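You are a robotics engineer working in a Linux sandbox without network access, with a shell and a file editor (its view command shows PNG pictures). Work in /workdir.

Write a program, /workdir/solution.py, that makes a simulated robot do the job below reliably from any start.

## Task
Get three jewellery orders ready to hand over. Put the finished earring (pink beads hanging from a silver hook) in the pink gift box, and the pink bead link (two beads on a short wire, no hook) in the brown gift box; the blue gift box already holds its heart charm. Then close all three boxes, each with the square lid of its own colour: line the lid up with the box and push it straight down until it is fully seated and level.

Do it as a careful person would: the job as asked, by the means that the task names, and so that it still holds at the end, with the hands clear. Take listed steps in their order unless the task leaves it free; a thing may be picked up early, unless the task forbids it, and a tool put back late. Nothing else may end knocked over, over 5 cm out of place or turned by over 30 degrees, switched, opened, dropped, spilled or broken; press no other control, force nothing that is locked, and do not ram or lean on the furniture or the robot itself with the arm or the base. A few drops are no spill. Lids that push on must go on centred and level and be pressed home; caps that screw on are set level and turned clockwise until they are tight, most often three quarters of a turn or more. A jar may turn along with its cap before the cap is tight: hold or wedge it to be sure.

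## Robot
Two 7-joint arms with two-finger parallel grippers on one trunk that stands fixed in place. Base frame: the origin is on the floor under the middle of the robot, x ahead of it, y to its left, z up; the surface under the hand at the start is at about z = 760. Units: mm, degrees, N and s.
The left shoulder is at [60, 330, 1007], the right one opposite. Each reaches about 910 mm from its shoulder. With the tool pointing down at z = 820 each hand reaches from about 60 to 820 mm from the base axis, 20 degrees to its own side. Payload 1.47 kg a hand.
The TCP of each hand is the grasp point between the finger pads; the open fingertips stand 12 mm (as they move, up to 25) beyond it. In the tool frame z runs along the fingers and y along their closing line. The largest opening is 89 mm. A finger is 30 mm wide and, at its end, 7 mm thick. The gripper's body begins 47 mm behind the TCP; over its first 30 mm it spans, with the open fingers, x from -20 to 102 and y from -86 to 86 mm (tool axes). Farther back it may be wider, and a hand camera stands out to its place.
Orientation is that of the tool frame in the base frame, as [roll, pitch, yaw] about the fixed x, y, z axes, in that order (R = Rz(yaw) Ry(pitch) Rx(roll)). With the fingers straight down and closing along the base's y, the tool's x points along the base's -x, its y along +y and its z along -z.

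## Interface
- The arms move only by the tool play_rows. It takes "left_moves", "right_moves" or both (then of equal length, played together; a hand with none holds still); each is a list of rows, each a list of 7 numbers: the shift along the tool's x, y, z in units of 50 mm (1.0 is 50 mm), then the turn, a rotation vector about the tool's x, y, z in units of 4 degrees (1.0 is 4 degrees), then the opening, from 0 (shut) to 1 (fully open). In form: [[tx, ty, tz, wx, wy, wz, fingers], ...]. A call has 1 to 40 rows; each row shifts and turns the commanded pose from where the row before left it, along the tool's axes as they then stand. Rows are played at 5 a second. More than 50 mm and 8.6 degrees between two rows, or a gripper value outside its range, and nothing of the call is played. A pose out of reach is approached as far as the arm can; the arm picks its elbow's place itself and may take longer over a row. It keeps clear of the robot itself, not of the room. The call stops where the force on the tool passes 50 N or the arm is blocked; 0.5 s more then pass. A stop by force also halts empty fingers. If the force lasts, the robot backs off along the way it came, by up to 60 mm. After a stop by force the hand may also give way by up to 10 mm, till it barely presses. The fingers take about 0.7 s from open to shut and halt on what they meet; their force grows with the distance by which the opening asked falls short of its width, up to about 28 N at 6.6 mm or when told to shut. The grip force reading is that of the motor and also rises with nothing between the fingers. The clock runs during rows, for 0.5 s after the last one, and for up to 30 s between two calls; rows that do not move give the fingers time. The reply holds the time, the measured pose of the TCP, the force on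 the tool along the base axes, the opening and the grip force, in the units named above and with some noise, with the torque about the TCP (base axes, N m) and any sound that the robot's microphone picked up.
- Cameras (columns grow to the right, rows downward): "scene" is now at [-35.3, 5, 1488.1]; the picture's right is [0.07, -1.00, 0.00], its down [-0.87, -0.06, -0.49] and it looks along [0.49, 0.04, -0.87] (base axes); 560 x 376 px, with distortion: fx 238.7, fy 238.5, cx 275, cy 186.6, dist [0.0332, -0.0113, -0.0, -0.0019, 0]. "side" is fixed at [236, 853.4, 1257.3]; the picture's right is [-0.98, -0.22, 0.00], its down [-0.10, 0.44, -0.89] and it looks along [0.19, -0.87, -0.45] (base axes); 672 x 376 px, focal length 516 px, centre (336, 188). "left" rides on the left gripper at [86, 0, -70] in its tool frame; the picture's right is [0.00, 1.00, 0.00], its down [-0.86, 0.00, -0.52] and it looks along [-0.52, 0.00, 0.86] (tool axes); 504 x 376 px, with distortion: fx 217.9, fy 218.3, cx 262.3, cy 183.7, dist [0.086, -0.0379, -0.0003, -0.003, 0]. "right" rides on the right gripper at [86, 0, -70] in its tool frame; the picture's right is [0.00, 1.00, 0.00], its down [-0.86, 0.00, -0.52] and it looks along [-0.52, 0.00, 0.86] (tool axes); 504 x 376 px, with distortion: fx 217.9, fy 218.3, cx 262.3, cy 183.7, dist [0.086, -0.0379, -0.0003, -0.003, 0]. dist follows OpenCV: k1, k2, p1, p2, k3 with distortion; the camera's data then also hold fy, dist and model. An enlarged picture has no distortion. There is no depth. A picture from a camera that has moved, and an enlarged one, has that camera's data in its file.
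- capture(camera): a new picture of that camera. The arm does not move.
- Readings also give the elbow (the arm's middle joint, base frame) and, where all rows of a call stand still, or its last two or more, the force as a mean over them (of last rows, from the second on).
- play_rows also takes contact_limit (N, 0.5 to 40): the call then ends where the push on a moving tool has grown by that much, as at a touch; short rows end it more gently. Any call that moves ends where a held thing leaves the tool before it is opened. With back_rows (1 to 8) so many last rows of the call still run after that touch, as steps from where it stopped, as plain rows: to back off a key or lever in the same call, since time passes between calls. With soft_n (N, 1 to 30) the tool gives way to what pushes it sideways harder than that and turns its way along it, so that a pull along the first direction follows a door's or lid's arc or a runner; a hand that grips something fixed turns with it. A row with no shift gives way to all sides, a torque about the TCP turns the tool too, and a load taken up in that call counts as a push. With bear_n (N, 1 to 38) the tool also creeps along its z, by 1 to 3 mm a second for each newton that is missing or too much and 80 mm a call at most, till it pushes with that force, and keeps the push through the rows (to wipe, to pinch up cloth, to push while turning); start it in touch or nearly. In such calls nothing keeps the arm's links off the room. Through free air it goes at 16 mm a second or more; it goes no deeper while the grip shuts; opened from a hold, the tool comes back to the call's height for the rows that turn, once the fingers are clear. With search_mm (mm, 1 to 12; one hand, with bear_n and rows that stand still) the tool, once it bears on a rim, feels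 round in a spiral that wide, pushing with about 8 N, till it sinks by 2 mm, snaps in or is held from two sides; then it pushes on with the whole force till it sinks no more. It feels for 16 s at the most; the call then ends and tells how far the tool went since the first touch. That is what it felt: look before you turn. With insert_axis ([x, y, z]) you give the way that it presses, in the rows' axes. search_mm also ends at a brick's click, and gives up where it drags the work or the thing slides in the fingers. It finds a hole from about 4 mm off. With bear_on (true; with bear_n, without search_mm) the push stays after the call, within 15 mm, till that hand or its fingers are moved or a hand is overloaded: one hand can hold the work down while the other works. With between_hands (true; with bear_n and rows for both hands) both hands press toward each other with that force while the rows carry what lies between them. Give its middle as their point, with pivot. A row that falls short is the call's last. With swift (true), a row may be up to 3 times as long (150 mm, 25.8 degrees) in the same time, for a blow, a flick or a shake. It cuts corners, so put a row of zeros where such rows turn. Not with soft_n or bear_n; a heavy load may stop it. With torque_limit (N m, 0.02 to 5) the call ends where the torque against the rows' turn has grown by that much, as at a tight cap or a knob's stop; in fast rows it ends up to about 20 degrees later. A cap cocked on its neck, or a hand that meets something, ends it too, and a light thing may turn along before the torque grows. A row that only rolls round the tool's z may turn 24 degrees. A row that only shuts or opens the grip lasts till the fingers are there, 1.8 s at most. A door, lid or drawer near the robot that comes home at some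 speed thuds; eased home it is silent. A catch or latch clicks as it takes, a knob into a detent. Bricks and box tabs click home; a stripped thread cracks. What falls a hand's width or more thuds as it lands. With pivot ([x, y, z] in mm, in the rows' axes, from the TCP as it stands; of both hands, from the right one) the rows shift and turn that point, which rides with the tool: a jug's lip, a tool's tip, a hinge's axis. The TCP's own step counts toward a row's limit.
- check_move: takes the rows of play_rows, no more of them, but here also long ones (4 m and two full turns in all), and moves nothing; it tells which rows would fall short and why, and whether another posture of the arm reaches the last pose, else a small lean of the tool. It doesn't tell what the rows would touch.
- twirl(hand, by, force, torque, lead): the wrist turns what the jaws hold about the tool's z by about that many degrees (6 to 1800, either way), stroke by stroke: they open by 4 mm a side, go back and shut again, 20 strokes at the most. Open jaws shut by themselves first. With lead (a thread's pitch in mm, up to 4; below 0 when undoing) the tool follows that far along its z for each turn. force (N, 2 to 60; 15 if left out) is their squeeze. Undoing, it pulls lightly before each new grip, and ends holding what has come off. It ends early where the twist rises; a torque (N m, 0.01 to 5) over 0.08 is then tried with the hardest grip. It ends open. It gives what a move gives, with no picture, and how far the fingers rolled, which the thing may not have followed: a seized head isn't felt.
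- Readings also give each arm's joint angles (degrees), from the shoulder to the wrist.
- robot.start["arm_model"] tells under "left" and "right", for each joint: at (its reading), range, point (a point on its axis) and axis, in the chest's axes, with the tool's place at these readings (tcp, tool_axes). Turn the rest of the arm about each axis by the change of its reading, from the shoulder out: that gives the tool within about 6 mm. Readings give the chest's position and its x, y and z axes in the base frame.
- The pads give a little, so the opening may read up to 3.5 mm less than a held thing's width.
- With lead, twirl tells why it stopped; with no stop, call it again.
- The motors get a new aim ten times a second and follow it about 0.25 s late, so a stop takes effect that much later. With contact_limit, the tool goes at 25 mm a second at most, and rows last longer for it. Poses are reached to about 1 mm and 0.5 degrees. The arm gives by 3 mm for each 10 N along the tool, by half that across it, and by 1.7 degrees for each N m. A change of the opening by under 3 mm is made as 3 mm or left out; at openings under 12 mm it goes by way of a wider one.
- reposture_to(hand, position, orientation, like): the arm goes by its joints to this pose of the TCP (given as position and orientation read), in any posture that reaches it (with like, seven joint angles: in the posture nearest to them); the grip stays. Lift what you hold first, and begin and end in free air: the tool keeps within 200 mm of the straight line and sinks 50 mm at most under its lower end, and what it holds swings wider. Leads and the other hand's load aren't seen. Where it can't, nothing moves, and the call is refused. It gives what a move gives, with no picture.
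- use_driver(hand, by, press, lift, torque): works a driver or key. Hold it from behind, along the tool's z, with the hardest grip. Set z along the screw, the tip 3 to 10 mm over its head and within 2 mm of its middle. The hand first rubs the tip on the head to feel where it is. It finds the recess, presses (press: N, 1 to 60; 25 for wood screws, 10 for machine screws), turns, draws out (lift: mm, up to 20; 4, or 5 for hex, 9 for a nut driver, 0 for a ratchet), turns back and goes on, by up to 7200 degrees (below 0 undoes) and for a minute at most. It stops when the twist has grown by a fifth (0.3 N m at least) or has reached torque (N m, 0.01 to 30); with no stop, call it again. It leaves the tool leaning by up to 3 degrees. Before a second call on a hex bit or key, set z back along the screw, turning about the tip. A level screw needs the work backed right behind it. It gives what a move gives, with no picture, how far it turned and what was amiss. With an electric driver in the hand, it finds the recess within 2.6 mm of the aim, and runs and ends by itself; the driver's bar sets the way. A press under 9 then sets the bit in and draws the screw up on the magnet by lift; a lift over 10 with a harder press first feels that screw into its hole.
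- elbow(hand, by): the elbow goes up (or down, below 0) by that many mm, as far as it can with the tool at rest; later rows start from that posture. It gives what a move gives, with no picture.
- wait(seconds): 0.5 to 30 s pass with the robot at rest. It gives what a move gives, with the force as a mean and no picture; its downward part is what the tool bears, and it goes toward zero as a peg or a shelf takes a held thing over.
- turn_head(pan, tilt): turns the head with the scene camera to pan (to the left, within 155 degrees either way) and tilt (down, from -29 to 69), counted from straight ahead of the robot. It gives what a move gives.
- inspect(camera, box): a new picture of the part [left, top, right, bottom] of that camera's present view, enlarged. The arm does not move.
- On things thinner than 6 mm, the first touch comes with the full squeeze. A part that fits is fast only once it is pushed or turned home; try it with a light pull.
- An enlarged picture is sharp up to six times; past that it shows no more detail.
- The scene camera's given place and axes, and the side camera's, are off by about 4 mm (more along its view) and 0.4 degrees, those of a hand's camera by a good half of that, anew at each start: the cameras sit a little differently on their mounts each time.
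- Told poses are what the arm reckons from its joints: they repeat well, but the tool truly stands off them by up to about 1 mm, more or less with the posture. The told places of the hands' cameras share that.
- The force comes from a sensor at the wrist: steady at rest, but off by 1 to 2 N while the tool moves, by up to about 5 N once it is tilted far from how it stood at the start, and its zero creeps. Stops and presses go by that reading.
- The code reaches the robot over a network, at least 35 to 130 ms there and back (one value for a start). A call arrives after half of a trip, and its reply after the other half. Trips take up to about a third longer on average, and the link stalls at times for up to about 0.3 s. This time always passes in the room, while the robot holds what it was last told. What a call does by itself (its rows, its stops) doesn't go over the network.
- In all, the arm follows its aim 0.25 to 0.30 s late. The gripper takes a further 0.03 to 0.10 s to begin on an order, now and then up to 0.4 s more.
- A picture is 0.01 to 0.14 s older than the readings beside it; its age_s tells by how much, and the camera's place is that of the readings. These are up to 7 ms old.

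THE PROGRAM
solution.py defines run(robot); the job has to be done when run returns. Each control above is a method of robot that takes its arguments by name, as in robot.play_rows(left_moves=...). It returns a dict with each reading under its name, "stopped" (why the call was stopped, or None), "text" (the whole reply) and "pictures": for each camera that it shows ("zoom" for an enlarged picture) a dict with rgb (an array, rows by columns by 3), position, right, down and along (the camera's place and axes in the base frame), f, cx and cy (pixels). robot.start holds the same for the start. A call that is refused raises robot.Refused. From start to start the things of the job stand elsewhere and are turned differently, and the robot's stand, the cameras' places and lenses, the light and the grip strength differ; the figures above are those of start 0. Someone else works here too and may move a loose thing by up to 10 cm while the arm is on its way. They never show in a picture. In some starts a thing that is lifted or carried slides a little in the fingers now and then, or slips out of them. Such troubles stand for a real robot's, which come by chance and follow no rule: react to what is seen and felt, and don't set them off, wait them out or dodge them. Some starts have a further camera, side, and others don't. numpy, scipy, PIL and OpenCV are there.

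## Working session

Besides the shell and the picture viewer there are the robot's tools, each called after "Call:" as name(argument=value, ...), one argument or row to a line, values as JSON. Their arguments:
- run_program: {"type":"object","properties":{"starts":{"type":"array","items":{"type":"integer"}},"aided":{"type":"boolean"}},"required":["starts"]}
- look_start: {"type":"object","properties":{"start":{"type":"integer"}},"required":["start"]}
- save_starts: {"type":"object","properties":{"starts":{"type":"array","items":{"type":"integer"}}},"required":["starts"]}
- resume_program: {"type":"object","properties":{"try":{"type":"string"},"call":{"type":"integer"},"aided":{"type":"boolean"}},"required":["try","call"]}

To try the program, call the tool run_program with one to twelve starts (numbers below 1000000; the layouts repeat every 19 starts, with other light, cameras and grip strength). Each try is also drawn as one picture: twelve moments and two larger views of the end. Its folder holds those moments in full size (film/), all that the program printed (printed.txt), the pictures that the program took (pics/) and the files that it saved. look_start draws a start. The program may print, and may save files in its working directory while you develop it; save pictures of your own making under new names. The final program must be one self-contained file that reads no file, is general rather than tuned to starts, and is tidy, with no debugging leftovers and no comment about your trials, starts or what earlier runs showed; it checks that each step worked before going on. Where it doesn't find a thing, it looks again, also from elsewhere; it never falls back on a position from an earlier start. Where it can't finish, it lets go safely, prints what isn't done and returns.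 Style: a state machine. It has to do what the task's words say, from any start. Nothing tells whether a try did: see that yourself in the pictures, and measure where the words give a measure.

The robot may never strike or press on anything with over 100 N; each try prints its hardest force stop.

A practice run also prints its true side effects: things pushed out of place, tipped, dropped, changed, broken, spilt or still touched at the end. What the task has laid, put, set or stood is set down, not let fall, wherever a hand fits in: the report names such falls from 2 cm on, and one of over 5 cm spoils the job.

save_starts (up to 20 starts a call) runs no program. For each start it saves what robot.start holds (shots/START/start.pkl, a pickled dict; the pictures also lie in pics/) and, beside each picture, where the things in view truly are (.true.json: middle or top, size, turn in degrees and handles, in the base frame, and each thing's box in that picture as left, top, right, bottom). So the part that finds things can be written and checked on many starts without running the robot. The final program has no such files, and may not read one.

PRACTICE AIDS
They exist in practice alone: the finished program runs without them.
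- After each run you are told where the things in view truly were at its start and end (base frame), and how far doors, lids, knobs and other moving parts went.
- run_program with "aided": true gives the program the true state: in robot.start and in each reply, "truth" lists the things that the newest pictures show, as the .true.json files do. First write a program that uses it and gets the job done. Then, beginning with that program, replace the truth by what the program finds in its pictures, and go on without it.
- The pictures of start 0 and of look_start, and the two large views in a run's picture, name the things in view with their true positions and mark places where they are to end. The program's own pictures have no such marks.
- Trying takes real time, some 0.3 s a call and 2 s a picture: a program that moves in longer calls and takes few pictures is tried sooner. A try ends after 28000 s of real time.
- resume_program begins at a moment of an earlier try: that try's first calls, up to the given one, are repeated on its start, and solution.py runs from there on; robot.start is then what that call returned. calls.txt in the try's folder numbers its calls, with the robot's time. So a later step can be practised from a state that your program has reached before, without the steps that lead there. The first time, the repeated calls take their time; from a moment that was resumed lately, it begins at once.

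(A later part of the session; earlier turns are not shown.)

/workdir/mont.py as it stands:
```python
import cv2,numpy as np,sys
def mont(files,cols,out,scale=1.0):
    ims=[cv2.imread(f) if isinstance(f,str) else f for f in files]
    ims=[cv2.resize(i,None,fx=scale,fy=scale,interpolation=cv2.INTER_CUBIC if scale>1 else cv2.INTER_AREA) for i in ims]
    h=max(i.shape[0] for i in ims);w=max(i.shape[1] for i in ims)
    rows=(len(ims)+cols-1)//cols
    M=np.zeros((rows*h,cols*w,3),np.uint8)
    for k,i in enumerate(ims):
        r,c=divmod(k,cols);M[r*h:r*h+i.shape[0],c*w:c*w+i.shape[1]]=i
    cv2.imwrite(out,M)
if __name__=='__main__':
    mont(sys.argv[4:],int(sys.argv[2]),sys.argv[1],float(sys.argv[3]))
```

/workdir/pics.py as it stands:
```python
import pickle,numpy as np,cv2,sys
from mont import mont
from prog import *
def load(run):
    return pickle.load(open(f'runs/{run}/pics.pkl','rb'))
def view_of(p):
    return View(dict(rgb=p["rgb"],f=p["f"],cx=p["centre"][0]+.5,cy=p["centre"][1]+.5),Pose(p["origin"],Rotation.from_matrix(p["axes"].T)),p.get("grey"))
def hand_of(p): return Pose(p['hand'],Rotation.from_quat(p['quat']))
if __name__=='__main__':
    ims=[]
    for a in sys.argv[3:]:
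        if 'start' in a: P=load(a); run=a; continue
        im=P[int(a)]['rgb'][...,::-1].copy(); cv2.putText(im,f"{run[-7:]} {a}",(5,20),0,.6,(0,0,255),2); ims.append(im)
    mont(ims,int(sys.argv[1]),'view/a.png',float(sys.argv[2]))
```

View /workdir/view/a.png

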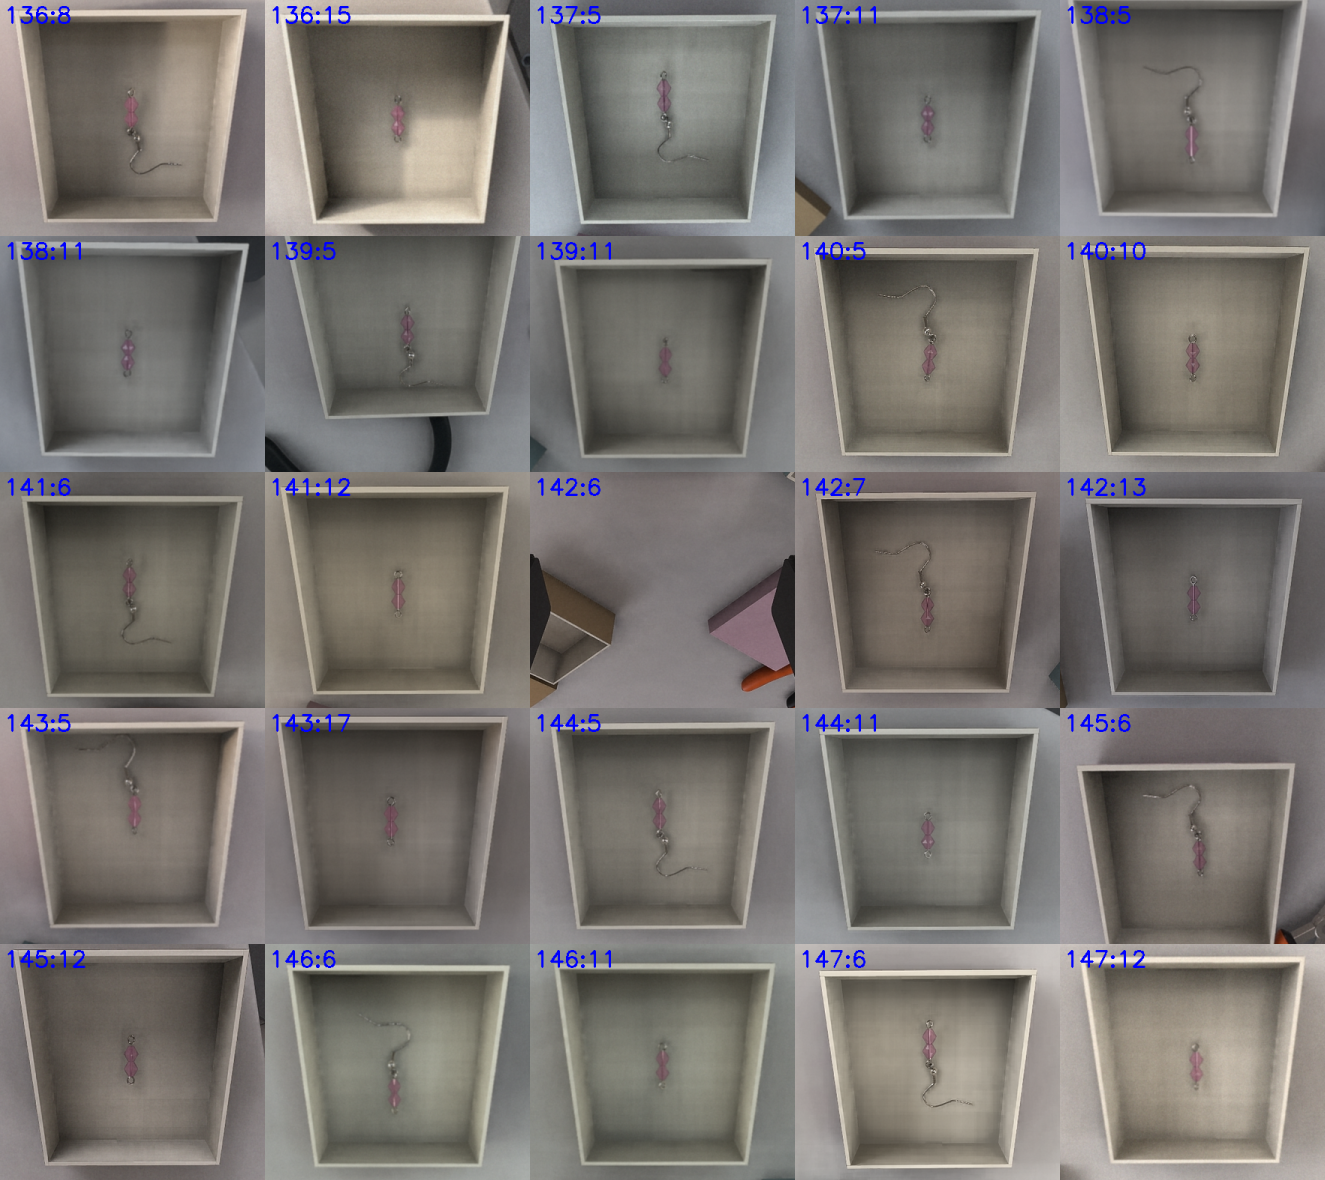

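```bash
cd /workdir && sed -n '56,66p;107,116p;133,145p' runs/041_start143/log.txt | cut -c1-260; echo; sed -n '183,234p;335,372p' runs/041_start143/log.txt | grep -v " play " | cut -c1-200
```

```text
== pick_jewel ['link']
     64.4 play l n=1  pos=[732.4, 123.1, 825.1] rpy=[0.0, -0.1, 132.0] F=[-0.2, 0.0, -0.1] T=[0.0, -0.02, 0.0] op=88.9/0.2 j=1,64,38,49,-35,75,-18 
    pic 8 ['look', 'look_around', 'sight_jewel']
    jewels [([730.5, 123.5], -46, 0.79, 0)]
    grasp [0. 0. 0.] turn 0 opening 18.0
     67.1 play l n=2  pos=[730.9, 122.9, 823.0] rpy=[-0.1, 0.0, 131.9] F=[-0.4, 0.0, 0.0] T=[0.0, -0.05, 0.0] op=17.7/0.0 j=0,64,38,50,-35,75,-18 
     67.9 play l n=1  pos=[731.6, 123.8, 826.4] rpy=[0.0, -0.2, 134.0] F=[-0.1, 0.0, -0.3] T=[0.0, -0.01, 0.0] op=17.7/0.0 j=0,64,38,50,-35,75,-16 
     69.9 play l n=7 {'contact_limit': 3.0} pos=[730.6, 123.9, 793.1] rpy=[0.0, 0.0, 133.6] F=[-0.2, -0.2, 0.1] T=[0.04, -0.03, 0.01] op=17.7/0.1 j=-1,67,40,51,-38,72,-15 
     72.0 play l n=12 {'contact_limit': 2.5} pos=[730.2, 123.6, 789.5] rpy=[0.0, 0.0, 133.6] F=[-0.3, 0.0, 0.6] T=[0.05, -0.01, 0.01] op=17.7/0.1 j=-1,67,40,52,-38,72,-15 stopped in row 8 (left hand): the force on the tool changed by as much as was asked; the 
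!! setback the fingers did not get down to the beads
   jewel (730.50 123.50 763.00 | 0.00 0.00 -46.32) 0.79 0
== pick_jewel ['link']
    117.5 play l n=1  pos=[731.3, 122.0, 824.2] rpy=[0.0, 0.0, 132.9] F=[-0.6, -0.3, -0.6] T=[0.04, -0.08, 0.0] op=88.9/0.0 j=1,65,39,49,-36,76,-17 
    pic 12 ['look', 'look_around', 'sight_jewel']
    jewels [([730.5, 123.0], -47, 0.79, 0)]
    grasp [-6.  0.  0.] turn 0 opening 18.0
    119.5 play l n=2  pos=[731.2, 122.4, 824.7] rpy=[0.2, 0.2, 133.0] F=[-0.2, 0.0, 0.0] T=[0.01, -0.02, -0.01] op=18.5/0.1 j=1,64,39,49,-36,76,-17 
    120.4 play l n=1  pos=[726.9, 127.7, 824.5] rpy=[0.3, 0.2, 133.0] F=[-0.1, -0.2, -0.1] T=[0.04, -0.01, 0.0] op=18.5/0.0 j=-2,64,42,53,-39,75,-16 
    122.4 play l n=7 {'contact_limit': 3.0} pos=[725.6, 126.8, 793.6] rpy=[-0.1, -0.2, 133.0] F=[0.1, -0.2, -0.2] T=[0.05, 0.03, 0.0] op=18.5/0.0 j=-3,65,41,55,-39,71,-15 
    124.7 play l n=13 {'contact_limit': 2.5} pos=[726.2, 127.4, 789.2] rpy=[-0.1, -0.2, 133.0] F=[-0.3, -0.2, 0.3] T=[0.04, -0.01, 0.01] op=18.5/0.1 j=-3,66,41,55,-39,71,-15 stopped in row 8 (left hand): the force on the tool changed by as much as was asked; t
!! setback the fingers did not get down to the beads
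== pick_jewel ['link']
    144.4 play l n=1  pos=[730.5, 122.6, 824.6] rpy=[0.0, -0.4, 132.6] F=[-0.1, -0.4, -0.8] T=[0.07, -0.01, 0.01] op=88.9/0.0 j=-1,65,42,50,-39,75,-16 
    pic 14 ['look', 'look_around', 'sight_jewel']
    jewels [([731.0, 123.0], -47, 0.79, 0)]
    grasp [8. 0. 0.] turn 0 opening 18.0
    147.1 play l n=2  pos=[730.9, 122.9, 824.4] rpy=[0.1, -0.4, 132.7] F=[-0.3, -0.4, -0.1] T=[0.07, -0.04, 0.01] op=17.7/0.1 j=-1,65,42,51,-39,75,-16 
    148.0 play l n=1  pos=[736.8, 117.9, 825.3] rpy=[-0.2, 0.2, 133.0] F=[-0.5, -0.2, -0.3] T=[0.04, -0.07, 0.01] op=17.7/0.0 j=2,68,41,42,-38,79,-18 
    150.0 play l n=7 {'contact_limit': 3.0} pos=[736.2, 116.6, 793.1] rpy=[0.2, -0.1, 133.0] F=[-0.2, 0.0, 0.1] T=[0.01, -0.03, 0.01] op=17.7/0.0 j=2,69,40,46,-39,74,-16 
    152.0 play l n=12 {'contact_limit': 2.5} pos=[737.0, 116.3, 789.2] rpy=[0.2, -0.2, 133.1] F=[-0.4, -0.3, 0.3] T=[0.06, -0.01, 0.0] op=17.7/0.1 j=2,70,40,46,-39,74,-16 stopped in row 7 (left hand): the force on the tool changed by as much as was asked; the 
    153.2 play l n=2  pos=[737.0, 116.3, 789.2] rpy=[0.2, -0.2, 133.1] F=[-0.2, -0.3, -0.4] T=[0.06, -0.02, 0.0] op=6.0/27.4 j=2,70,40,46,-39,74,-16 
    154.6 play l n=4  pos=[736.7, 116.4, 810.0] rpy=[0.2, -0.2, 133.0] F=[0.0, -0.2, -0.4] T=[0.03, 0.01, 0.01] op=6.0/26.8 j=2,68,40,46,-38,76,-17 
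   jewel (731.00 123.00 763.00 | 0.00 0.00 -46.92) 0.79 0
== put_jewel ['link']

== align_lid ['pink']
    pic 21 ['look', 'sight_box', '_sight_box']
    fit_lid (410.92 172.51 811.16 | -0.21 -0.19 20.13) share 0.92 len 200
    sight_box 50 (374.82 160.81 785.40 | 0.00 0.00 20.12)
    pic 22 ['look', 'sight_box', '_sight_box']
    fit_lid (412.47 174.94 811.94 | -0.00 0.27 20.23) share 0.95 len 207
    sight_box 50 (375.10 160.66 785.52 | 0.00 0.00 20.17)
    SETTLE [-0.78  0.75 -0.68] [0.26 0.06 0.62] (0.28 -0.12 0.62 | 0.50 0.07 0.07)
    pic 23 ['look', 'lid_has_shifted', 'align_lid']
    SHIFT (0.18 -0.01 0.01 | -0.03 0.04 0.01) 0.18 share 0.68
!! setback the lid slid in the fingers
   box (375.10 160.66 785.52 | 0.00 0.00 20.17) in_hand (0.25 0.07 -7.86 | -0.00 -0.03 0.13)
== align_lid ['pink']
    pic 24 ['look', 'sight_box', '_sight_box']
    fit_lid (411.91 171.68 812.28 | 0.48 0.21 20.11) share 0.99 len 214
    sight_box 50 (375.07 160.94 785.89 | 0.00 0.00 20.13)
    pic 25 ['look', 'sight_box', '_sight_box']
    fit_lid (413.11 175.22 812.25 | -0.21 -0.21 20.24) share 0.92 len 200
    sight_box 50 (375.16 160.83 785.78 | 0.00 0.00 20.20)
    SETTLE [-0.24 -0.32 -0.04] [-0.04 -0.16  0.76] (-0.01 0.22 0.76 | -1.11 0.09 -0.06)
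    pic 26 ['look', 'lid_has_shifted', 'align_lid']
    SHIFT (0.28 -0.05 -0.02 | 0.13 0.06 0.02) 0.30 share 0.69
!! setback the lid slid in the fingers
   box (375.16 160.83 785.78 | 0.00 0.00 20.20) in_hand (0.21 0.07 -7.85 | -0.01 -0.01 0.14)
== align_lid ['pink']
    pic 27 ['look', 'sight_box', '_sight_box']
    fit_lid (411.28 172.12 811.98 | -0.12 -0.08 20.13) share 0.93 len 202
    sight_box 50 (374.79 160.84 786.01 | 0.00 0.00 20.20)
    pic 28 ['look', 'sight_box', '_sight_box']
    fit_lid (413.16 174.72 811.47 | -0.22 -0.29 20.10) share 0.97 len 212
    sight_box 50 (375.13 160.62 785.66 | 0.00 0.00 20.18)
    SETTLE [ 0.07 -0.09 -0.69] [-0.05 -0.3  -0.09] (-0.15 -0.36 -0.09 | 0.18 -0.29 -0.08)
    pic 29 ['look', 'lid_has_shifted', 'align_lid']
    SHIFT (0.09 -0.03 -0.01 | 0.10 -0.07 0.06) 0.15 share 0.95
   box (375.13 160.62 785.66 | 0.00 0.00 20.18) in_hand (0.24 0.05 -7.83 | -0.02 0.01 0.10)
== push_lid ['pink']
== push_lid ['blue']
    pic 44 ['look', 'lid_has_shifted', 'push_lid']
    SHIFT (0.02 -0.06 0.12 | 0.05 0.10 0.09) 0.21 share 0.97
== press_lid ['blue']
== check_lid ['blue']
    pic 45 ['look', 'look_around', 'check_lid']
    fit_lid (483.50 159.95 789.33 | 0.39 0.08 -0.37) share 1.00 len 288
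    fit_lid (483.83 160.01 790.90 | 0.34 3.50 -0.34) share 0.71 len 202
!! setback the lid is not seated
== find_lid ['blue']
    pic 46 ['look', 'look_around', 'sight_lid']
    sight_lid find_lid 55 (483.12 161.15 789.14 | 0.13 0.25 -0.37)
    pic 47 ['look', 'look_around', 'sight_lid']
    sight_lid find_lid 55 (483.22 160.49 789.13 | 0.44 0.19 -0.31)
   lid (483.22 160.49 789.13 | 0.44 0.19 -0.31)
== press_lid ['blue']
== check_lid ['blue']
    pic 48 ['look', 'look_around', 'check_lid']
    fit_lid (483.41 160.04 788.65 | 0.23 0.11 -0.39) share 1.00 len 288
== choose []
```

```bash
cd /workdir && sed -n '1,50p' runs/041_start145/log.txt | cut -c1-230 | grep -v "pic "
```

```text
== survey ['earring']
      4.5 repo l n=0  pos=[299.7, 500.2, 1060.0] rpy=[0.1, 0.2, 45.3] F=[0.0, -0.2, 0.2] T=[0.03, 0.01, 0.0] op=88.7/0.0 j=-133,68,137,130,-41,106,-121 
      9.2 repo r n=0  pos=[300.1, -500.5, 1060.2] rpy=[0.0, -0.2, -45.1] F=[0.0, -0.4, 0.5] T=[0.05, -0.01, 0.0] op=88.7/0.0 j=-133,68,137,129,-41,106,-121 
   boxes {'brown': '(451.99 19.54 786.00 | 0.00 0.00 71.02)', 'blue': '(579.05 164.89 786.00 | 0.00 0.00 0.15)', 'pink': '(621.88 39.71 786.00 | 0.00 0.00 28.63)'} lids {'blue': '(539.54 499.60 772.00 | 0.00 0.00 70.86)', 'brown':
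   leads [([672.0, 213.0], 0.74, 0), ([558.0, -129.0], 0.7, 303), ([836.0, 353.0], 0.43, 0), ([823.0, 367.0], 0.41, 0), ([842.0, 321.0], 0.39, 0), ([847.0, 366.0], 0.38, 0), ([824.0, 319.0], 0.37, 0), ([818.0, 337.0], 0.37, 0)]
== choose ['earring']
== find_jewel ['earring']
     19.0 play r n=14  pos=[557.6, -128.9, 858.6] rpy=[-0.2, 0.3, -69.4] F=[0.2, -0.1, 0.7] T=[0.02, 0.02, 0.0] op=88.7/0.2 j=-27,32,56,109,-33,56,-66 
    mount right 0.9 [-83.73   1.16  68.96]
    jewels [([558.0, -137.0], 103, 0.78, 284)]
   jewel (558.00 -137.00 763.00 | 0.00 0.00 102.61) 0.78 284
== pick_jewel ['earring']
     20.5 play r n=2  pos=[558.4, -137.6, 825.1] rpy=[0.3, -0.3, -77.5] F=[0.1, -0.1, 0.4] T=[0.03, 0.01, 0.0] op=88.7/0.1 j=-25,34,52,110,-34,52,-59 
    jewels [([558.0, -137.0], 102, 0.8, 299)]
    grasp [-4.  0.  0.] turn 0 opening 18.0
     22.5 play r n=2  pos=[558.3, -137.6, 825.2] rpy=[0.2, -0.3, -77.4] F=[0.2, -0.1, 0.2] T=[0.01, 0.02, 0.0] op=18.3/0.1 j=-25,34,52,110,-34,52,-59 
     23.4 play r n=1  pos=[559.1, -140.5, 825.1] rpy=[-0.1, 0.3, -77.9] F=[-0.2, 0.3, 0.3] T=[-0.04, -0.03, 0.0] op=18.3/0.0 j=-25,34,52,111,-34,52,-58 
     25.4 play r n=7 {'contact_limit': 3.0} pos=[558.1, -140.7, 793.4] rpy=[-0.1, -0.2, -77.9] F=[0.2, -0.2, 0.4] T=[0.03, 0.02, 0.0] op=18.3/0.0 j=-24,37,49,112,-37,48,-57 
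     28.6 play r n=13 {'contact_limit': 2.5} pos=[559.3, -140.0, 785.3] rpy=[0.0, 0.3, -77.8] F=[-0.2, 0.2, 0.5] T=[-0.04, -0.01, 0.0] op=18.3/0.0 j=-23,39,49,111,-39,49,-55 stopped in row 13 (right hand): the force on the tool ch
     30.1 play r n=2  pos=[559.3, -140.0, 785.3] rpy=[0.0, 0.3, -77.8] F=[-0.2, 0.1, 0.0] T=[-0.01, -0.03, 0.0] op=5.6/27.5 j=-23,39,49,111,-39,49,-55 
     31.6 play r n=4  pos=[558.9, -140.2, 805.6] rpy=[0.0, 0.3, -77.8] F=[-0.2, -0.1, 0.2] T=[0.02, -0.04, -0.01] op=5.6/27.7 j=-25,36,51,111,-37,50,-57 
   jewel (558.00 -137.00 763.00 | 0.00 0.00 102.08) 0.8 299
== put_jewel ['earring']
     34.2 play r n=10  pos=[623.1, 38.5, 841.8] rpy=[0.2, -0.1, -61.8] F=[-0.4, -0.3, 0.2] T=[0.04, -0.09, -0.01] op=5.6/27.8 j=8,58,46,64,-39,73,-68 
    sight_box 50 (624.10 32.01 785.93 | 0.00 0.00 28.29)
     35.3 play r n=1  pos=[622.5, 33.7, 842.9] rpy=[0.0, -0.2, -61.4] F=[-0.2, -0.3, 0.7] T=[0.05, -0.02, -0.01] op=5.6/27.1 j=7,57,46,66,-39,72,-68 
    sight_box 50 (623.10 33.46 786.43 | 0.00 0.00 28.25)
     36.4 play r n=1  pos=[623.8, 33.2, 842.5] rpy=[0.2, 0.3, -61.8] F=[0.1, -0.3, 0.0] T=[0.04, 0.01, 0.0] op=5.6/27.3 j=8,57,46,65,-39,73,-68 
    sight_box 50 (623.25 33.14 785.86 | 0.00 0.00 28.36)
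     37.5 play r n=1  pos=[623.6, 33.2, 844.3] rpy=[-0.1, -0.2, -61.8] F=[0.0, -0.2, -0.1] T=[0.03, -0.01, 0.0] op=5.6/26.8 j=7,57,46,66,-39,72,-68 
     40.8 play r n=14 {'contact_limit': 3.0} pos=[623.9, 33.3, 801.6] rpy=[0.0, 0.0, -61.3] F=[-0.1, 0.5, 0.6] T=[-0.07, -0.02, -0.01] op=5.6/27.2 j=6,60,46,67,-42,68,-67 stopped in row 14 (right hand): the force on the tool chang
     43.5 play r n=10 {'bear_n': 3} pos=[630.5, 21.0, 800.6] rpy=[0.0, -0.2, -61.4] F=[-0.6, 0.7, 2.7] T=[0.08, 0.04, -0.01] op=5.6/27.8 j=5,60,46,68,-42,68,-68 
     44.7 play r n=12 {'contact_limit': 3.0} pos=[630.8, 20.1, 800.4] rpy=[0.0, -0.1, -61.4] F=[-0.1, -0.5, 1.5] T=[0.03, -0.01, 0.0] op=5.6/27.5 j=5,60,46,68,-42,68,-68 stopped in row 3 (right hand): the force on the tool changed
     46.0 play r n=2  pos=[630.7, 20.5, 800.5] rpy=[0.0, 0.0, -61.3] F=[-0.3, -0.1, 0.0] T=[0.01, -0.05, -0.01] op=14.9/0.1 j=5,60,46,68,-42,68,-68 
     47.5 play r n=4  pos=[630.2, 20.9, 845.0] rpy=[0.0, 0.0, -61.3] F=[-0.3, 0.2, 0.2] T=[-0.03, -0.05, 0.0] op=14.9/0.1 j=5,57,47,66,-40,72,-69 
   box (623.25 33.14 785.86 | 0.00 0.00 -61.64) in_hand None
== check_jewel ['earring']
     48.5 play r n=2  pos=[651.7, -19.5, 844.6] rpy=[0.0, -0.1, -61.8] F=[-0.5, 0.2, 0.1] T=[-0.03, -0.07, -0.01] op=88.7/0.0 j=1,56,46,67,-39,72,-73 
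    jewels [([630.3, 24.1], 122, 0.78, 161)]
== choose ['link']
== find_jewel ['link']
     50.2 play r n=3  pos=[650.9, -19.9, 929.8] rpy=[-0.1, 0.0, -61.8] F=[-0.4, 0.4, 0.5] T=[-0.07, -0.06, 0.0] op=88.7/0.0 j=4,52,47,59,-35,82,-75 
     52.4 play r n=7  pos=[511.2, -211.6, 1000.7] rpy=[0.0, 0.0, -61.8] F=[-0.5, 0.0, 0.3] T=[0.01, -0.07, 0.0] op=88.7/0.1 j=-62,-7,74,113,7,69,-109 
```

```bash
cd /workdir && grep -n -B7 -A22 "left the tool" runs/041_start138/log.txt | grep -v "pic " | cut -c1-250; echo ------; grep -n -B6 -A24 "left the tool" runs/041_start139/log.txt | grep -v "pic " | cut -c1-250
```

```text
171-    sight_lid find_lid 55 (335.74 -167.12 771.91 | 0.11 0.19 28.22)
172-   lid (335.74 -167.12 771.91 | -0.11 -0.19 -151.78)
173-== pick_lid ['brown']
174-    170.1 play r n=2  pos=[336.4, -167.1, 823.1] rpy=[-0.4, 0.2, -152.0] F=[0.5, 0.0, -0.4] T=[0.0, 0.07, 0.02] op=81.5/0.2 j=-91,26,118,156,-35,42,29 
175-    171.0 play r n=1  pos=[335.6, -167.0, 815.0] rpy=[0.0, 0.0, -152.0] F=[0.3, 0.2, -0.2] T=[-0.05, 0.04, 0.01] op=81.5/0.1 j=-90,24,116,157,-35,40,28 
176-    172.7 play r n=5 {'contact_limit': 3.0} pos=[335.1, -166.7, 794.5] rpy=[0.1, 0.1, -151.5] F=[0.6, -0.2, -0.3] T=[0.02, 0.09, 0.02] op=81.5/0.1 j=-85,19,110,158,-34,34,26 
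177-    174.4 play r n=5 {'contact_limit': 3.0} pos=[336.0, -167.5, 779.7] rpy=[0.1, 0.2, -152.1] F=[0.3, 0.0, -0.4] T=[-0.01, 0.05, 0.01] op=81.5/0.0 j=-79,15,104,158,-30,29,24 
178:    176.1 play r n=2  pos=[336.6, -167.4, 779.4] rpy=[0.1, 0.1, -152.1] F=[0.5, -0.3, -0.5] T=[0.03, 0.06, 0.01] op=73.5/2.1 j=-79,15,103,158,-30,29,24 stopped in row 2 (right hand): the held thing left the tool; the commanded pose is now the
179-    177.4 play r n=3  pos=[337.4, -167.8, 795.2] rpy=[0.1, 0.0, -152.1] F=[0.4, 0.0, -0.4] T=[-0.01, 0.05, 0.01] op=73.5/1.8 j=-85,19,109,157,-34,34,27 
180-== align_lid ['brown']
181-    181.6 play r n=17  pos=[372.6, 70.2, 818.0] rpy=[0.3, -0.2, -33.8] F=[0.1, 0.5, -0.3] T=[-0.09, 0.01, 0.01] op=73.5/2.7 j=-8,43,68,115,-48,57,-62 
183-    fit_lid (371.57 70.76 810.85 | -0.08 0.50 -33.61) share 0.96 len 204
184-    sight_box 50 (341.65 94.95 785.66 | 0.00 0.00 55.80)
185-    182.7 play r n=1  pos=[374.8, 71.5, 819.2] rpy=[0.0, 0.3, -34.5] F=[0.2, 0.2, -0.7] T=[-0.03, 0.02, 0.02] op=73.5/2.2 j=-8,42,68,115,-48,57,-61 
187-    fit_lid (373.86 72.04 812.06 | 0.25 0.00 -34.26) share 0.95 len 202
188-    sight_box 50 (341.77 94.71 785.86 | 0.00 0.00 55.71)
189-    184.3 play r n=3  pos=[342.5, 95.1, 817.6] rpy=[0.0, 0.3, -34.5] F=[0.0, -0.3, -0.6] T=[0.05, 0.0, 0.02] op=73.5/2.2 j=-4,43,68,115,-49,57,-56 
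190-    185.3 play r n=2  pos=[342.7, 94.0, 808.0] rpy=[0.3, -0.1, -34.5] F=[-0.1, 0.0, -0.4] T=[-0.01, -0.01, 0.01] op=73.5/2.1 j=-3,44,67,115,-50,57,-56 
191-    SETTLE [-0.15 -0.13  0.01] [-0.05 -0.19  0.01] (0.09 -0.17 0.00 | -0.05 0.40 0.03)
193-    SHIFT (-0.00 -0.04 0.09 | 0.05 0.02 -0.05) 0.14 share 0.80
194-   box (341.77 94.71 785.86 | 0.00 0.00 -34.29) in_hand (-1.12 -0.09 -7.13 | 0.25 0.30 0.24)
195-== push_lid ['brown']
196-    187.0 play r n=4 {'contact_limit': 4.0} pos=[342.8, 94.2, 801.8] rpy=[0.3, -0.1, -34.6] F=[0.1, 0.1, -0.5] T=[-0.01, 0.01, 0.03] op=73.5/2.0 j=-2,45,66,115,-50,56,-56 
198-    SHIFT (-0.01 -0.05 0.08 | 0.06 0.06 -0.06) 0.16 share 0.83
199-    188.6 play r n=4 {'contact_limit': 4.0} pos=[342.8, 94.2, 794.8] rpy=[0.4, 0.5, -34.6] F=[0.4, 0.0, 0.2] T=[0.04, 0.07, 0.02] op=74.1/2.9 j=-1,45,65,115,-51,56,-55 
200-    189.9 play r n=2  pos=[342.8, 94.1, 794.8] rpy=[0.4, 0.5, -34.6] F=[0.2, -0.2, -0.5] T=[0.02, 0.03, 0.02] op=78.7/0.1 j=-1,45,65,115,-51,56,-55 
------
220-    197.0 play l n=8  pos=[480.8, 110.2, 810.0] rpy=[-0.2, 0.2, -0.1] F=[-0.1, -0.2, -0.3] T=[0.03, -0.01, 0.01] op=74.1/3.4 j=-41,46,75,123,-55,58,-115 
221-    SETTLE [-0.16 -1.09  0.3 ] [0.04 0.21 0.5 ] (0.02 0.22 0.50 | -0.01 -0.06 -0.05)
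223-    SHIFT (-0.05 -0.04 0.06 | -0.07 -0.08 0.01) 0.16 share 0.99
224-   box (480.66 110.10 785.99 | 0.00 0.00 -0.28) in_hand (-0.14 0.08 -8.51 | -0.21 0.14 -0.23)
225-== push_lid ['blue']
226:    198.5 play l n=4 {'contact_limit': 4.0} pos=[481.2, 110.5, 803.9] rpy=[-0.2, 0.2, -0.1] F=[0.0, -0.3, -0.5] T=[0.03, 0.01, 0.01] op=74.1/3.4 j=-40,46,74,123,-56,57,-115 stopped in row 4 (left hand): the held thing left the tool; the commanded
227-    199.8 play l n=4  pos=[481.9, 110.4, 816.0] rpy=[-0.2, 0.2, -0.1] F=[0.6, -0.1, -0.5] T=[-0.01, 0.09, -0.01] op=74.1/3.1 j=-42,45,76,122,-54,58,-116 
228-!! setback the lid caught on the rim
229-== align_lid ['blue']
230-    201.0 play l n=3  pos=[511.1, 110.7, 820.3] rpy=[-0.2, 0.0, -0.1] F=[-0.3, -0.4, -0.4] T=[0.04, -0.03, 0.0] op=74.1/2.6 j=-38,47,73,116,-54,61,-118 
232-    fit_lid (510.98 110.84 812.03 | -0.38 0.16 -0.34) share 0.99 len 214
233-    sight_box 50 (480.78 110.32 785.86 | 0.00 0.00 -0.32)
234-    201.9 play l n=1  pos=[520.5, 109.9, 820.6] rpy=[0.3, 0.2, -0.2] F=[0.2, -0.3, -0.8] T=[0.03, 0.04, 0.01] op=74.1/2.9 j=-37,48,72,115,-54,61,-119 
236-    fit_lid (520.38 109.96 812.29 | -0.88 -0.05 -0.44) share 1.00 len 218
237-    sight_box 50 (480.32 110.29 785.79 | 0.00 0.00 -0.39)
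238-    203.2 play l n=3  pos=[480.8, 110.2, 818.8] rpy=[-0.8, 0.3, -0.1] F=[-0.2, 0.0, -0.7] T=[0.01, -0.03, 0.0] op=74.1/3.2 j=-41,44,76,122,-53,58,-116 
239-    204.2 play l n=2  pos=[479.9, 109.0, 808.9] rpy=[-0.7, -0.3, -0.2] F=[-0.1, -0.7, -0.3] T=[0.09, 0.0, 0.0] op=74.1/2.9 j=-40,45,74,122,-54,58,-115 
240-    206.4 play l n=8  pos=[481.0, 111.0, 808.7] rpy=[-0.3, -0.8, -0.1] F=[-0.1, -0.3, -0.3] T=[0.03, 0.0, 0.0] op=74.1/3.1 j=-40,46,74,122,-54,58,-116 
241-    208.5 play l n=8  pos=[480.4, 110.9, 809.0] rpy=[-1.1, 1.1, 0.0] F=[0.0, -0.4, -0.3] T=[0.05, 0.0, 0.01] op=74.1/3.0 j=-40,44,74,123,-56,57,-114 
242-    210.7 play l n=8  pos=[479.9, 109.1, 808.9] rpy=[-1.1, 0.6, 0.0] F=[0.0, -0.5, -0.3] T=[0.08, 0.01, 0.0] op=74.1/3.4 j=-40,45,74,123,-55,58,-114 
243-    212.9 play l n=8  pos=[481.3, 110.7, 809.4] rpy=[-0.7, -1.2, -0.2] F=[0.0, -0.5, -0.3] T=[0.07, 0.0, 0.0] op=74.1/3.5 j=-40,46,74,122,-54,59,-116 
244-    215.1 play l n=8  pos=[479.7, 110.1, 808.6] rpy=[-1.7, 0.2, -0.3] F=[0.1, -0.4, -0.6] T=[0.05, 0.02, 0.0] op=74.1/2.8 j=-40,44,74,122,-55,58,-115 
245-    217.2 play l n=8  pos=[481.0, 110.3, 809.0] rpy=[-0.6, -0.3, -0.3] F=[0.0, -0.3, -0.3] T=[0.02, 0.0, 0.0] op=74.1/2.9 j=-40,45,74,122,-54,58,-116 
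246-    SETTLE [-0.7  -1.05 -0.2 ] [ 0.4   0.21 -0.1 ] (0.56 0.20 -0.10 | 0.02 0.45 -0.15)
248-    SHIFT (0.03 -0.04 0.13 | -0.00 0.08 -0.00) 0.18 share 0.99
249-   box (480.32 110.29 785.79 | 0.00 0.00 -0.39) in_hand (-0.15 0.11 -8.31 | -0.58 0.15 -0.24)
250-== push_lid ['blue']
```

```bash
cd /workdir && sed -n '1,45p' runs/041_start136/log.txt | cut -c1-230 | grep -v "pic "
```

```text
== survey ['earring']
      4.4 repo l n=0  pos=[299.9, 499.9, 1060.5] rpy=[0.1, 0.2, 45.1] F=[0.1, -0.1, -0.2] T=[0.01, 0.02, 0.0] op=88.9/0.0 j=-134,67,137,130,-41,106,-122 
      9.8 repo r n=0  pos=[299.6, -499.7, 1059.8] rpy=[-0.1, -0.1, -45.2] F=[0.1, 0.2, 0.2] T=[-0.03, 0.01, -0.01] op=88.9/0.1 j=-134,67,137,130,-41,106,-122 
   boxes {'blue': '(585.89 157.95 786.00 | 0.00 0.00 -0.22)', 'brown': '(453.10 -136.59 786.00 | 0.00 0.00 59.76)', 'pink': '(480.49 101.46 786.00 | 0.00 0.00 11.04)'} lids {'blue': '(607.25 490.86 772.00 | 0.00 0.00 32.54)', 'pin
   leads [([618.0, 21.0], 0.67, 0), ([536.0, -256.0], 0.65, 291), ([821.0, 333.0], 0.39, 0), ([857.0, 359.0], 0.36, 0), ([833.0, 360.0], 0.36, 0), ([852.0, 313.0], 0.36, 0), ([833.0, 312.0], 0.35, 0), ([846.0, 346.0], 0.35, 0)]
== choose ['earring']
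== find_jewel ['earring']
     18.9 play r n=12  pos=[535.1, -256.7, 859.1] rpy=[0.1, 0.0, -106.1] F=[0.0, -0.1, 0.0] T=[0.01, 0.0, 0.0] op=88.9/0.0 j=-110,-23,115,122,27,51,-85 
    mount right 0.84 [-84.34  -0.62  68.52]
    jewels [([530.0, -256.5], 66, 0.75, 312)]
   jewel (530.00 -256.50 763.00 | 0.00 0.00 65.53) 0.75 312
== pick_jewel ['earring']
     20.6 play r n=2  pos=[530.1, -256.3, 825.4] rpy=[-0.1, 0.2, -114.6] F=[0.1, -0.2, 0.3] T=[0.03, 0.02, 0.0] op=88.9/0.1 j=-111,-27,117,124,33,47,-80 
    mount right 0.9 [-84.37  -0.62  68.5 ]
    jewels [([530.0, -256.0], 65, 0.77, 335)]
    grasp [-4.  0.  0.] turn 0 opening 18.0
     22.7 play r n=2  pos=[530.3, -256.2, 825.7] rpy=[-0.1, 0.2, -114.5] F=[0.0, -0.1, 0.0] T=[0.02, -0.01, 0.0] op=17.5/0.1 j=-111,-27,117,124,33,47,-80 
     23.5 play r n=1  pos=[528.3, -259.2, 825.0] rpy=[0.0, -0.1, -114.8] F=[0.2, 0.0, 0.0] T=[0.01, 0.03, 0.01] op=17.5/0.1 j=-111,-27,117,125,34,47,-81 
     25.6 play r n=7 {'contact_limit': 3.0} pos=[528.4, -259.6, 793.3] rpy=[0.0, 0.0, -115.2] F=[0.0, -0.2, -0.2] T=[0.03, 0.0, 0.0] op=17.5/0.1 j=-115,-31,122,125,39,44,-83 
     28.5 play r n=13 {'contact_limit': 2.5} pos=[528.5, -260.3, 785.4] rpy=[0.0, 0.0, -114.8] F=[0.0, -0.2, 0.2] T=[0.05, 0.04, 0.01] op=17.5/0.1 j=-116,-32,124,125,40,43,-85 stopped in row 12 (right hand): the force on the tool 
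     29.7 play r n=2  pos=[528.5, -260.3, 785.3] rpy=[0.0, 0.0, -114.8] F=[0.1, 0.3, -0.1] T=[-0.04, 0.01, 0.0] op=0.0/22.3 j=-116,-32,124,125,40,43,-85 
     31.0 play r n=2  pos=[528.5, -260.4, 785.4] rpy=[0.0, 0.0, -114.8] F=[0.2, 0.2, 0.2] T=[-0.03, 0.02, 0.0] op=17.8/0.1 j=-116,-32,123,125,40,43,-85 
!! setback the fingers did not close on the beads
   jewel (530.00 -256.00 763.00 | 0.00 0.00 65.02) 0.77 335
== recover ['earring']
     32.2 play r n=2  pos=[528.5, -260.4, 785.4] rpy=[0.0, 0.0, -114.8] F=[0.2, 0.3, 0.0] T=[-0.05, 0.02, 0.0] op=25.9/0.0 j=-116,-32,123,125,40,43,-85 
== survey ['earring']
     33.7 play r n=4  pos=[528.3, -259.9, 929.7] rpy=[-0.1, -0.1, -114.8] F=[-0.3, 0.3, -0.3] T=[-0.03, -0.05, 0.0] op=25.9/0.0 j=-94,-17,98,119,20,60,-71 
     35.1 play r n=4  pos=[436.8, -355.5, 999.6] rpy=[0.0, 0.0, -114.8] F=[-0.2, -0.2, 0.2] T=[0.03, -0.03, -0.01] op=88.9/0.1 j=-61,-30,48,130,23,73,-90 
     38.4 repo r n=0  pos=[299.9, -500.4, 1059.9] rpy=[-0.2, -0.2, -44.9] F=[0.4, 0.3, 0.2] T=[-0.05, 0.06, 0.0] op=88.9/0.0 j=-134,67,137,129,-41,106,-122 
   boxes {'blue': '(585.85 157.98 786.00 | 0.00 0.00 -0.25)', 'brown': '(453.00 -136.54 786.00 | 0.00 0.00 59.63)', 'pink': '(480.45 101.49 786.00 | 0.00 0.00 11.05)'} lids {'blue': '(607.22 490.87 772.00 | 0.00 0.00 32.53)', 'pin
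   leads [([596.0, -250.0], 0.69, 227), ([618.0, 21.0], 0.64, 0), ([821.0, 333.0], 0.41, 0), ([846.0, 346.0], 0.38, 0), ([833.0, 312.0], 0.37, 0), ([852.0, 313.0], 0.36, 0), ([857.0, 359.0], 0.35, 0), ([833.0, 360.0], 0.35, 0)]
== choose ['earring']
== find_jewel ['earring']
     47.9 play r n=15  pos=[596.6, -251.4, 859.3] rpy=[-0.3, 0.2, -136.6] F=[0.1, 0.4, 0.1] T=[-0.04, 0.01, 0.01] op=88.9/0.0 j=-120,-36,120,107,36,59,-59 
    jewels [([589.5, -250.0], -122, 0.69, 167)]
   jewel (589.50 -250.00 763.00 | 0.00 0.00 -121.89) 0.69 167
== pick_jewel ['earring']
     49.2 play r n=2  pos=[589.7, -249.7, 824.6] rpy=[0.1, 0.1, -121.4] F=[-0.2, 0.1, -0.4] T=[0.02, -0.03, -0.01] op=88.9/0.0 j=-124,-36,126,110,36,54,-74 
```

```bash
cd /workdir && grep -l "did not get down to the beads" runs/0[2-4]*_start*/log.txt | while read f; do echo $f $(grep -c "did not get down to the beads" $f); done; ls -d runs/*start{10,29,48,105,124,143}; python3 pics.py 2 1.0 041_start143 7 8
```

```text
runs/025_start1/log.txt 3
runs/025_start16/log.txt 2
runs/026_start0/log.txt 5
runs/026_start11/log.txt 4
runs/026_start12/log.txt 3
runs/026_start14/log.txt 8
runs/026_start18/log.txt 5
runs/026_start7/log.txt 2
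runs/027_start18/log.txt 5
runs/027_start2/log.txt 5
runs/027_start8/log.txt 5
runs/028_start109/log.txt 2
runs/033_start135/log.txt 7
runs/041_start143/log.txt 3
runs/005_start10
runs/017_start10
runs/019_start10
runs/022_start10
runs/028_start105
runs/030_start105
runs/031_start105
runs/033_start124
runs/034_start124
runs/035_start124
runs/036_start124
runs/037_start124
runs/038_start124
runs/039_start124
runs/041_start143ls: cannot access 'runs/*start29': No such file or directory
ls: cannot access 'runs/*start48': No such file or directory
```

View /workdir/view/a.png

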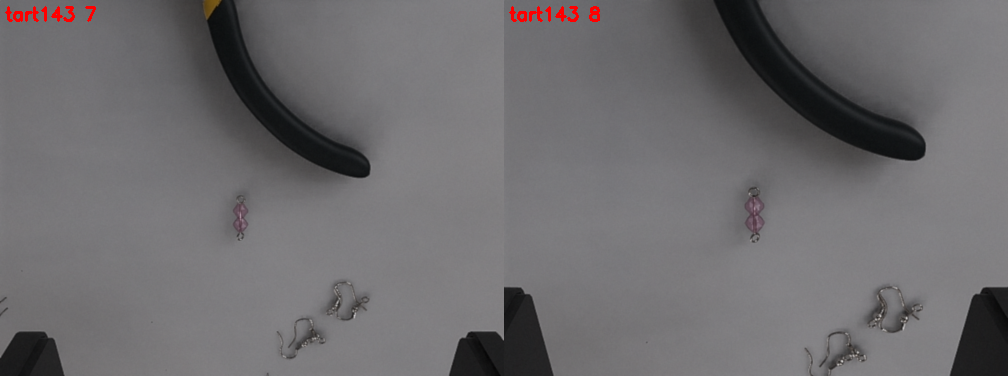

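```bash
cd /workdir && for r in 017_start10 019_start10 022_start10 028_start105 033_start124 039_start124; do echo $r; awk '/== pick_jewel \[.link/{f=1} /== put_jewel/{f=0} f' runs/$r/log.txt | grep -E "contact_limit': 2.5|grasp|jewel \(" | cut -c1-200; done; ls runs/041_start143 runs/041_start143/film; ls shots | head -30
```

```text
017_start10
    grasp [0. 0. 0.] turn 0 opening 18.0
     68.5 play l n=12 {'contact_limit': 2.5} pos=[731.0, 120.4, 785.1] rpy=[0.0, 0.0, 132.7] F=[-0.2, 0.1, 0.8] T=[0.02, -0.01, 0.01] op=17.7/0.1 j=-0,68,40,51,-38,72,-16 stopped in row 12 (left hand)
   jewel (730.50 121.00 763.00 | 0.00 0.00 -47.20) 0.79 0
019_start10
022_start10
    grasp [0. 0. 0.] turn 0 opening 18.0
     70.5 play l n=12 {'contact_limit': 2.5} pos=[730.6, 120.5, 785.1] rpy=[0.2, 0.2, 133.0] F=[-0.2, 0.3, 0.9] T=[0.02, 0.0, 0.01] op=17.7/0.1 j=-0,68,40,51,-39,72,-16 stopped in row 12 (left hand): 
   jewel (730.50 121.00 763.00 | 0.00 0.00 -47.09) 0.78 0
028_start105
    grasp [0. 0. 0.] turn 0 opening 18.0
     66.2 play l n=13 {'contact_limit': 2.5} pos=[730.6, 121.1, 785.0] rpy=[0.0, -0.1, 133.0] F=[-0.2, 0.0, 0.6] T=[0.02, 0.0, 0.01] op=17.7/0.1 j=-0,68,40,51,-39,72,-16 stopped in row 12 (left hand):
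   jewel (730.50 121.00 763.00 | 0.00 0.00 -46.66) 0.77 0
033_start124
    grasp [0. 0. 0.] turn 0 opening 18.0
     68.6 play l n=13 {'contact_limit': 2.5} pos=[730.3, 119.6, 785.4] rpy=[-0.1, 0.2, 133.2] F=[0.2, 0.5, 0.7] T=[-0.02, 0.04, -0.01] op=17.6/0.1 j=-0,68,40,50,-39,72,-15 stopped in row 11 (left hand
   jewel (730.50 120.00 763.00 | 0.00 0.00 -46.66) 0.78 0
039_start124
    grasp [0. 0. 0.] turn 0 opening 18.0
     69.9 play l n=12 {'contact_limit': 2.5} pos=[730.0, 119.6, 785.3] rpy=[-0.3, -0.1, 133.1] F=[-0.1, 0.4, 0.4] T=[-0.04, 0.01, 0.0] op=17.6/0.0 j=-0,68,40,51,-39,72,-16 stopped in row 10 (left hand
   jewel (730.50 120.00 763.00 | 0.00 0.00 -46.86) 0.78 0
runs/041_start143:
calls.txt
film
film.png
log.txt
pics
pics.pkl
printed.txt
solution.py

runs/041_start143/film:
00_0s.png
01_19s.png
02_45s.png
03_64s.png
04_90s.png
05_107s.png
06_142s.png
07_168s.png
08_200s.png
09_235s.png
10_293s.png
11_330s.png
0
1
10
11
12
13
14
15
16
17
18
2
3
4
5
6
7
8
9
```

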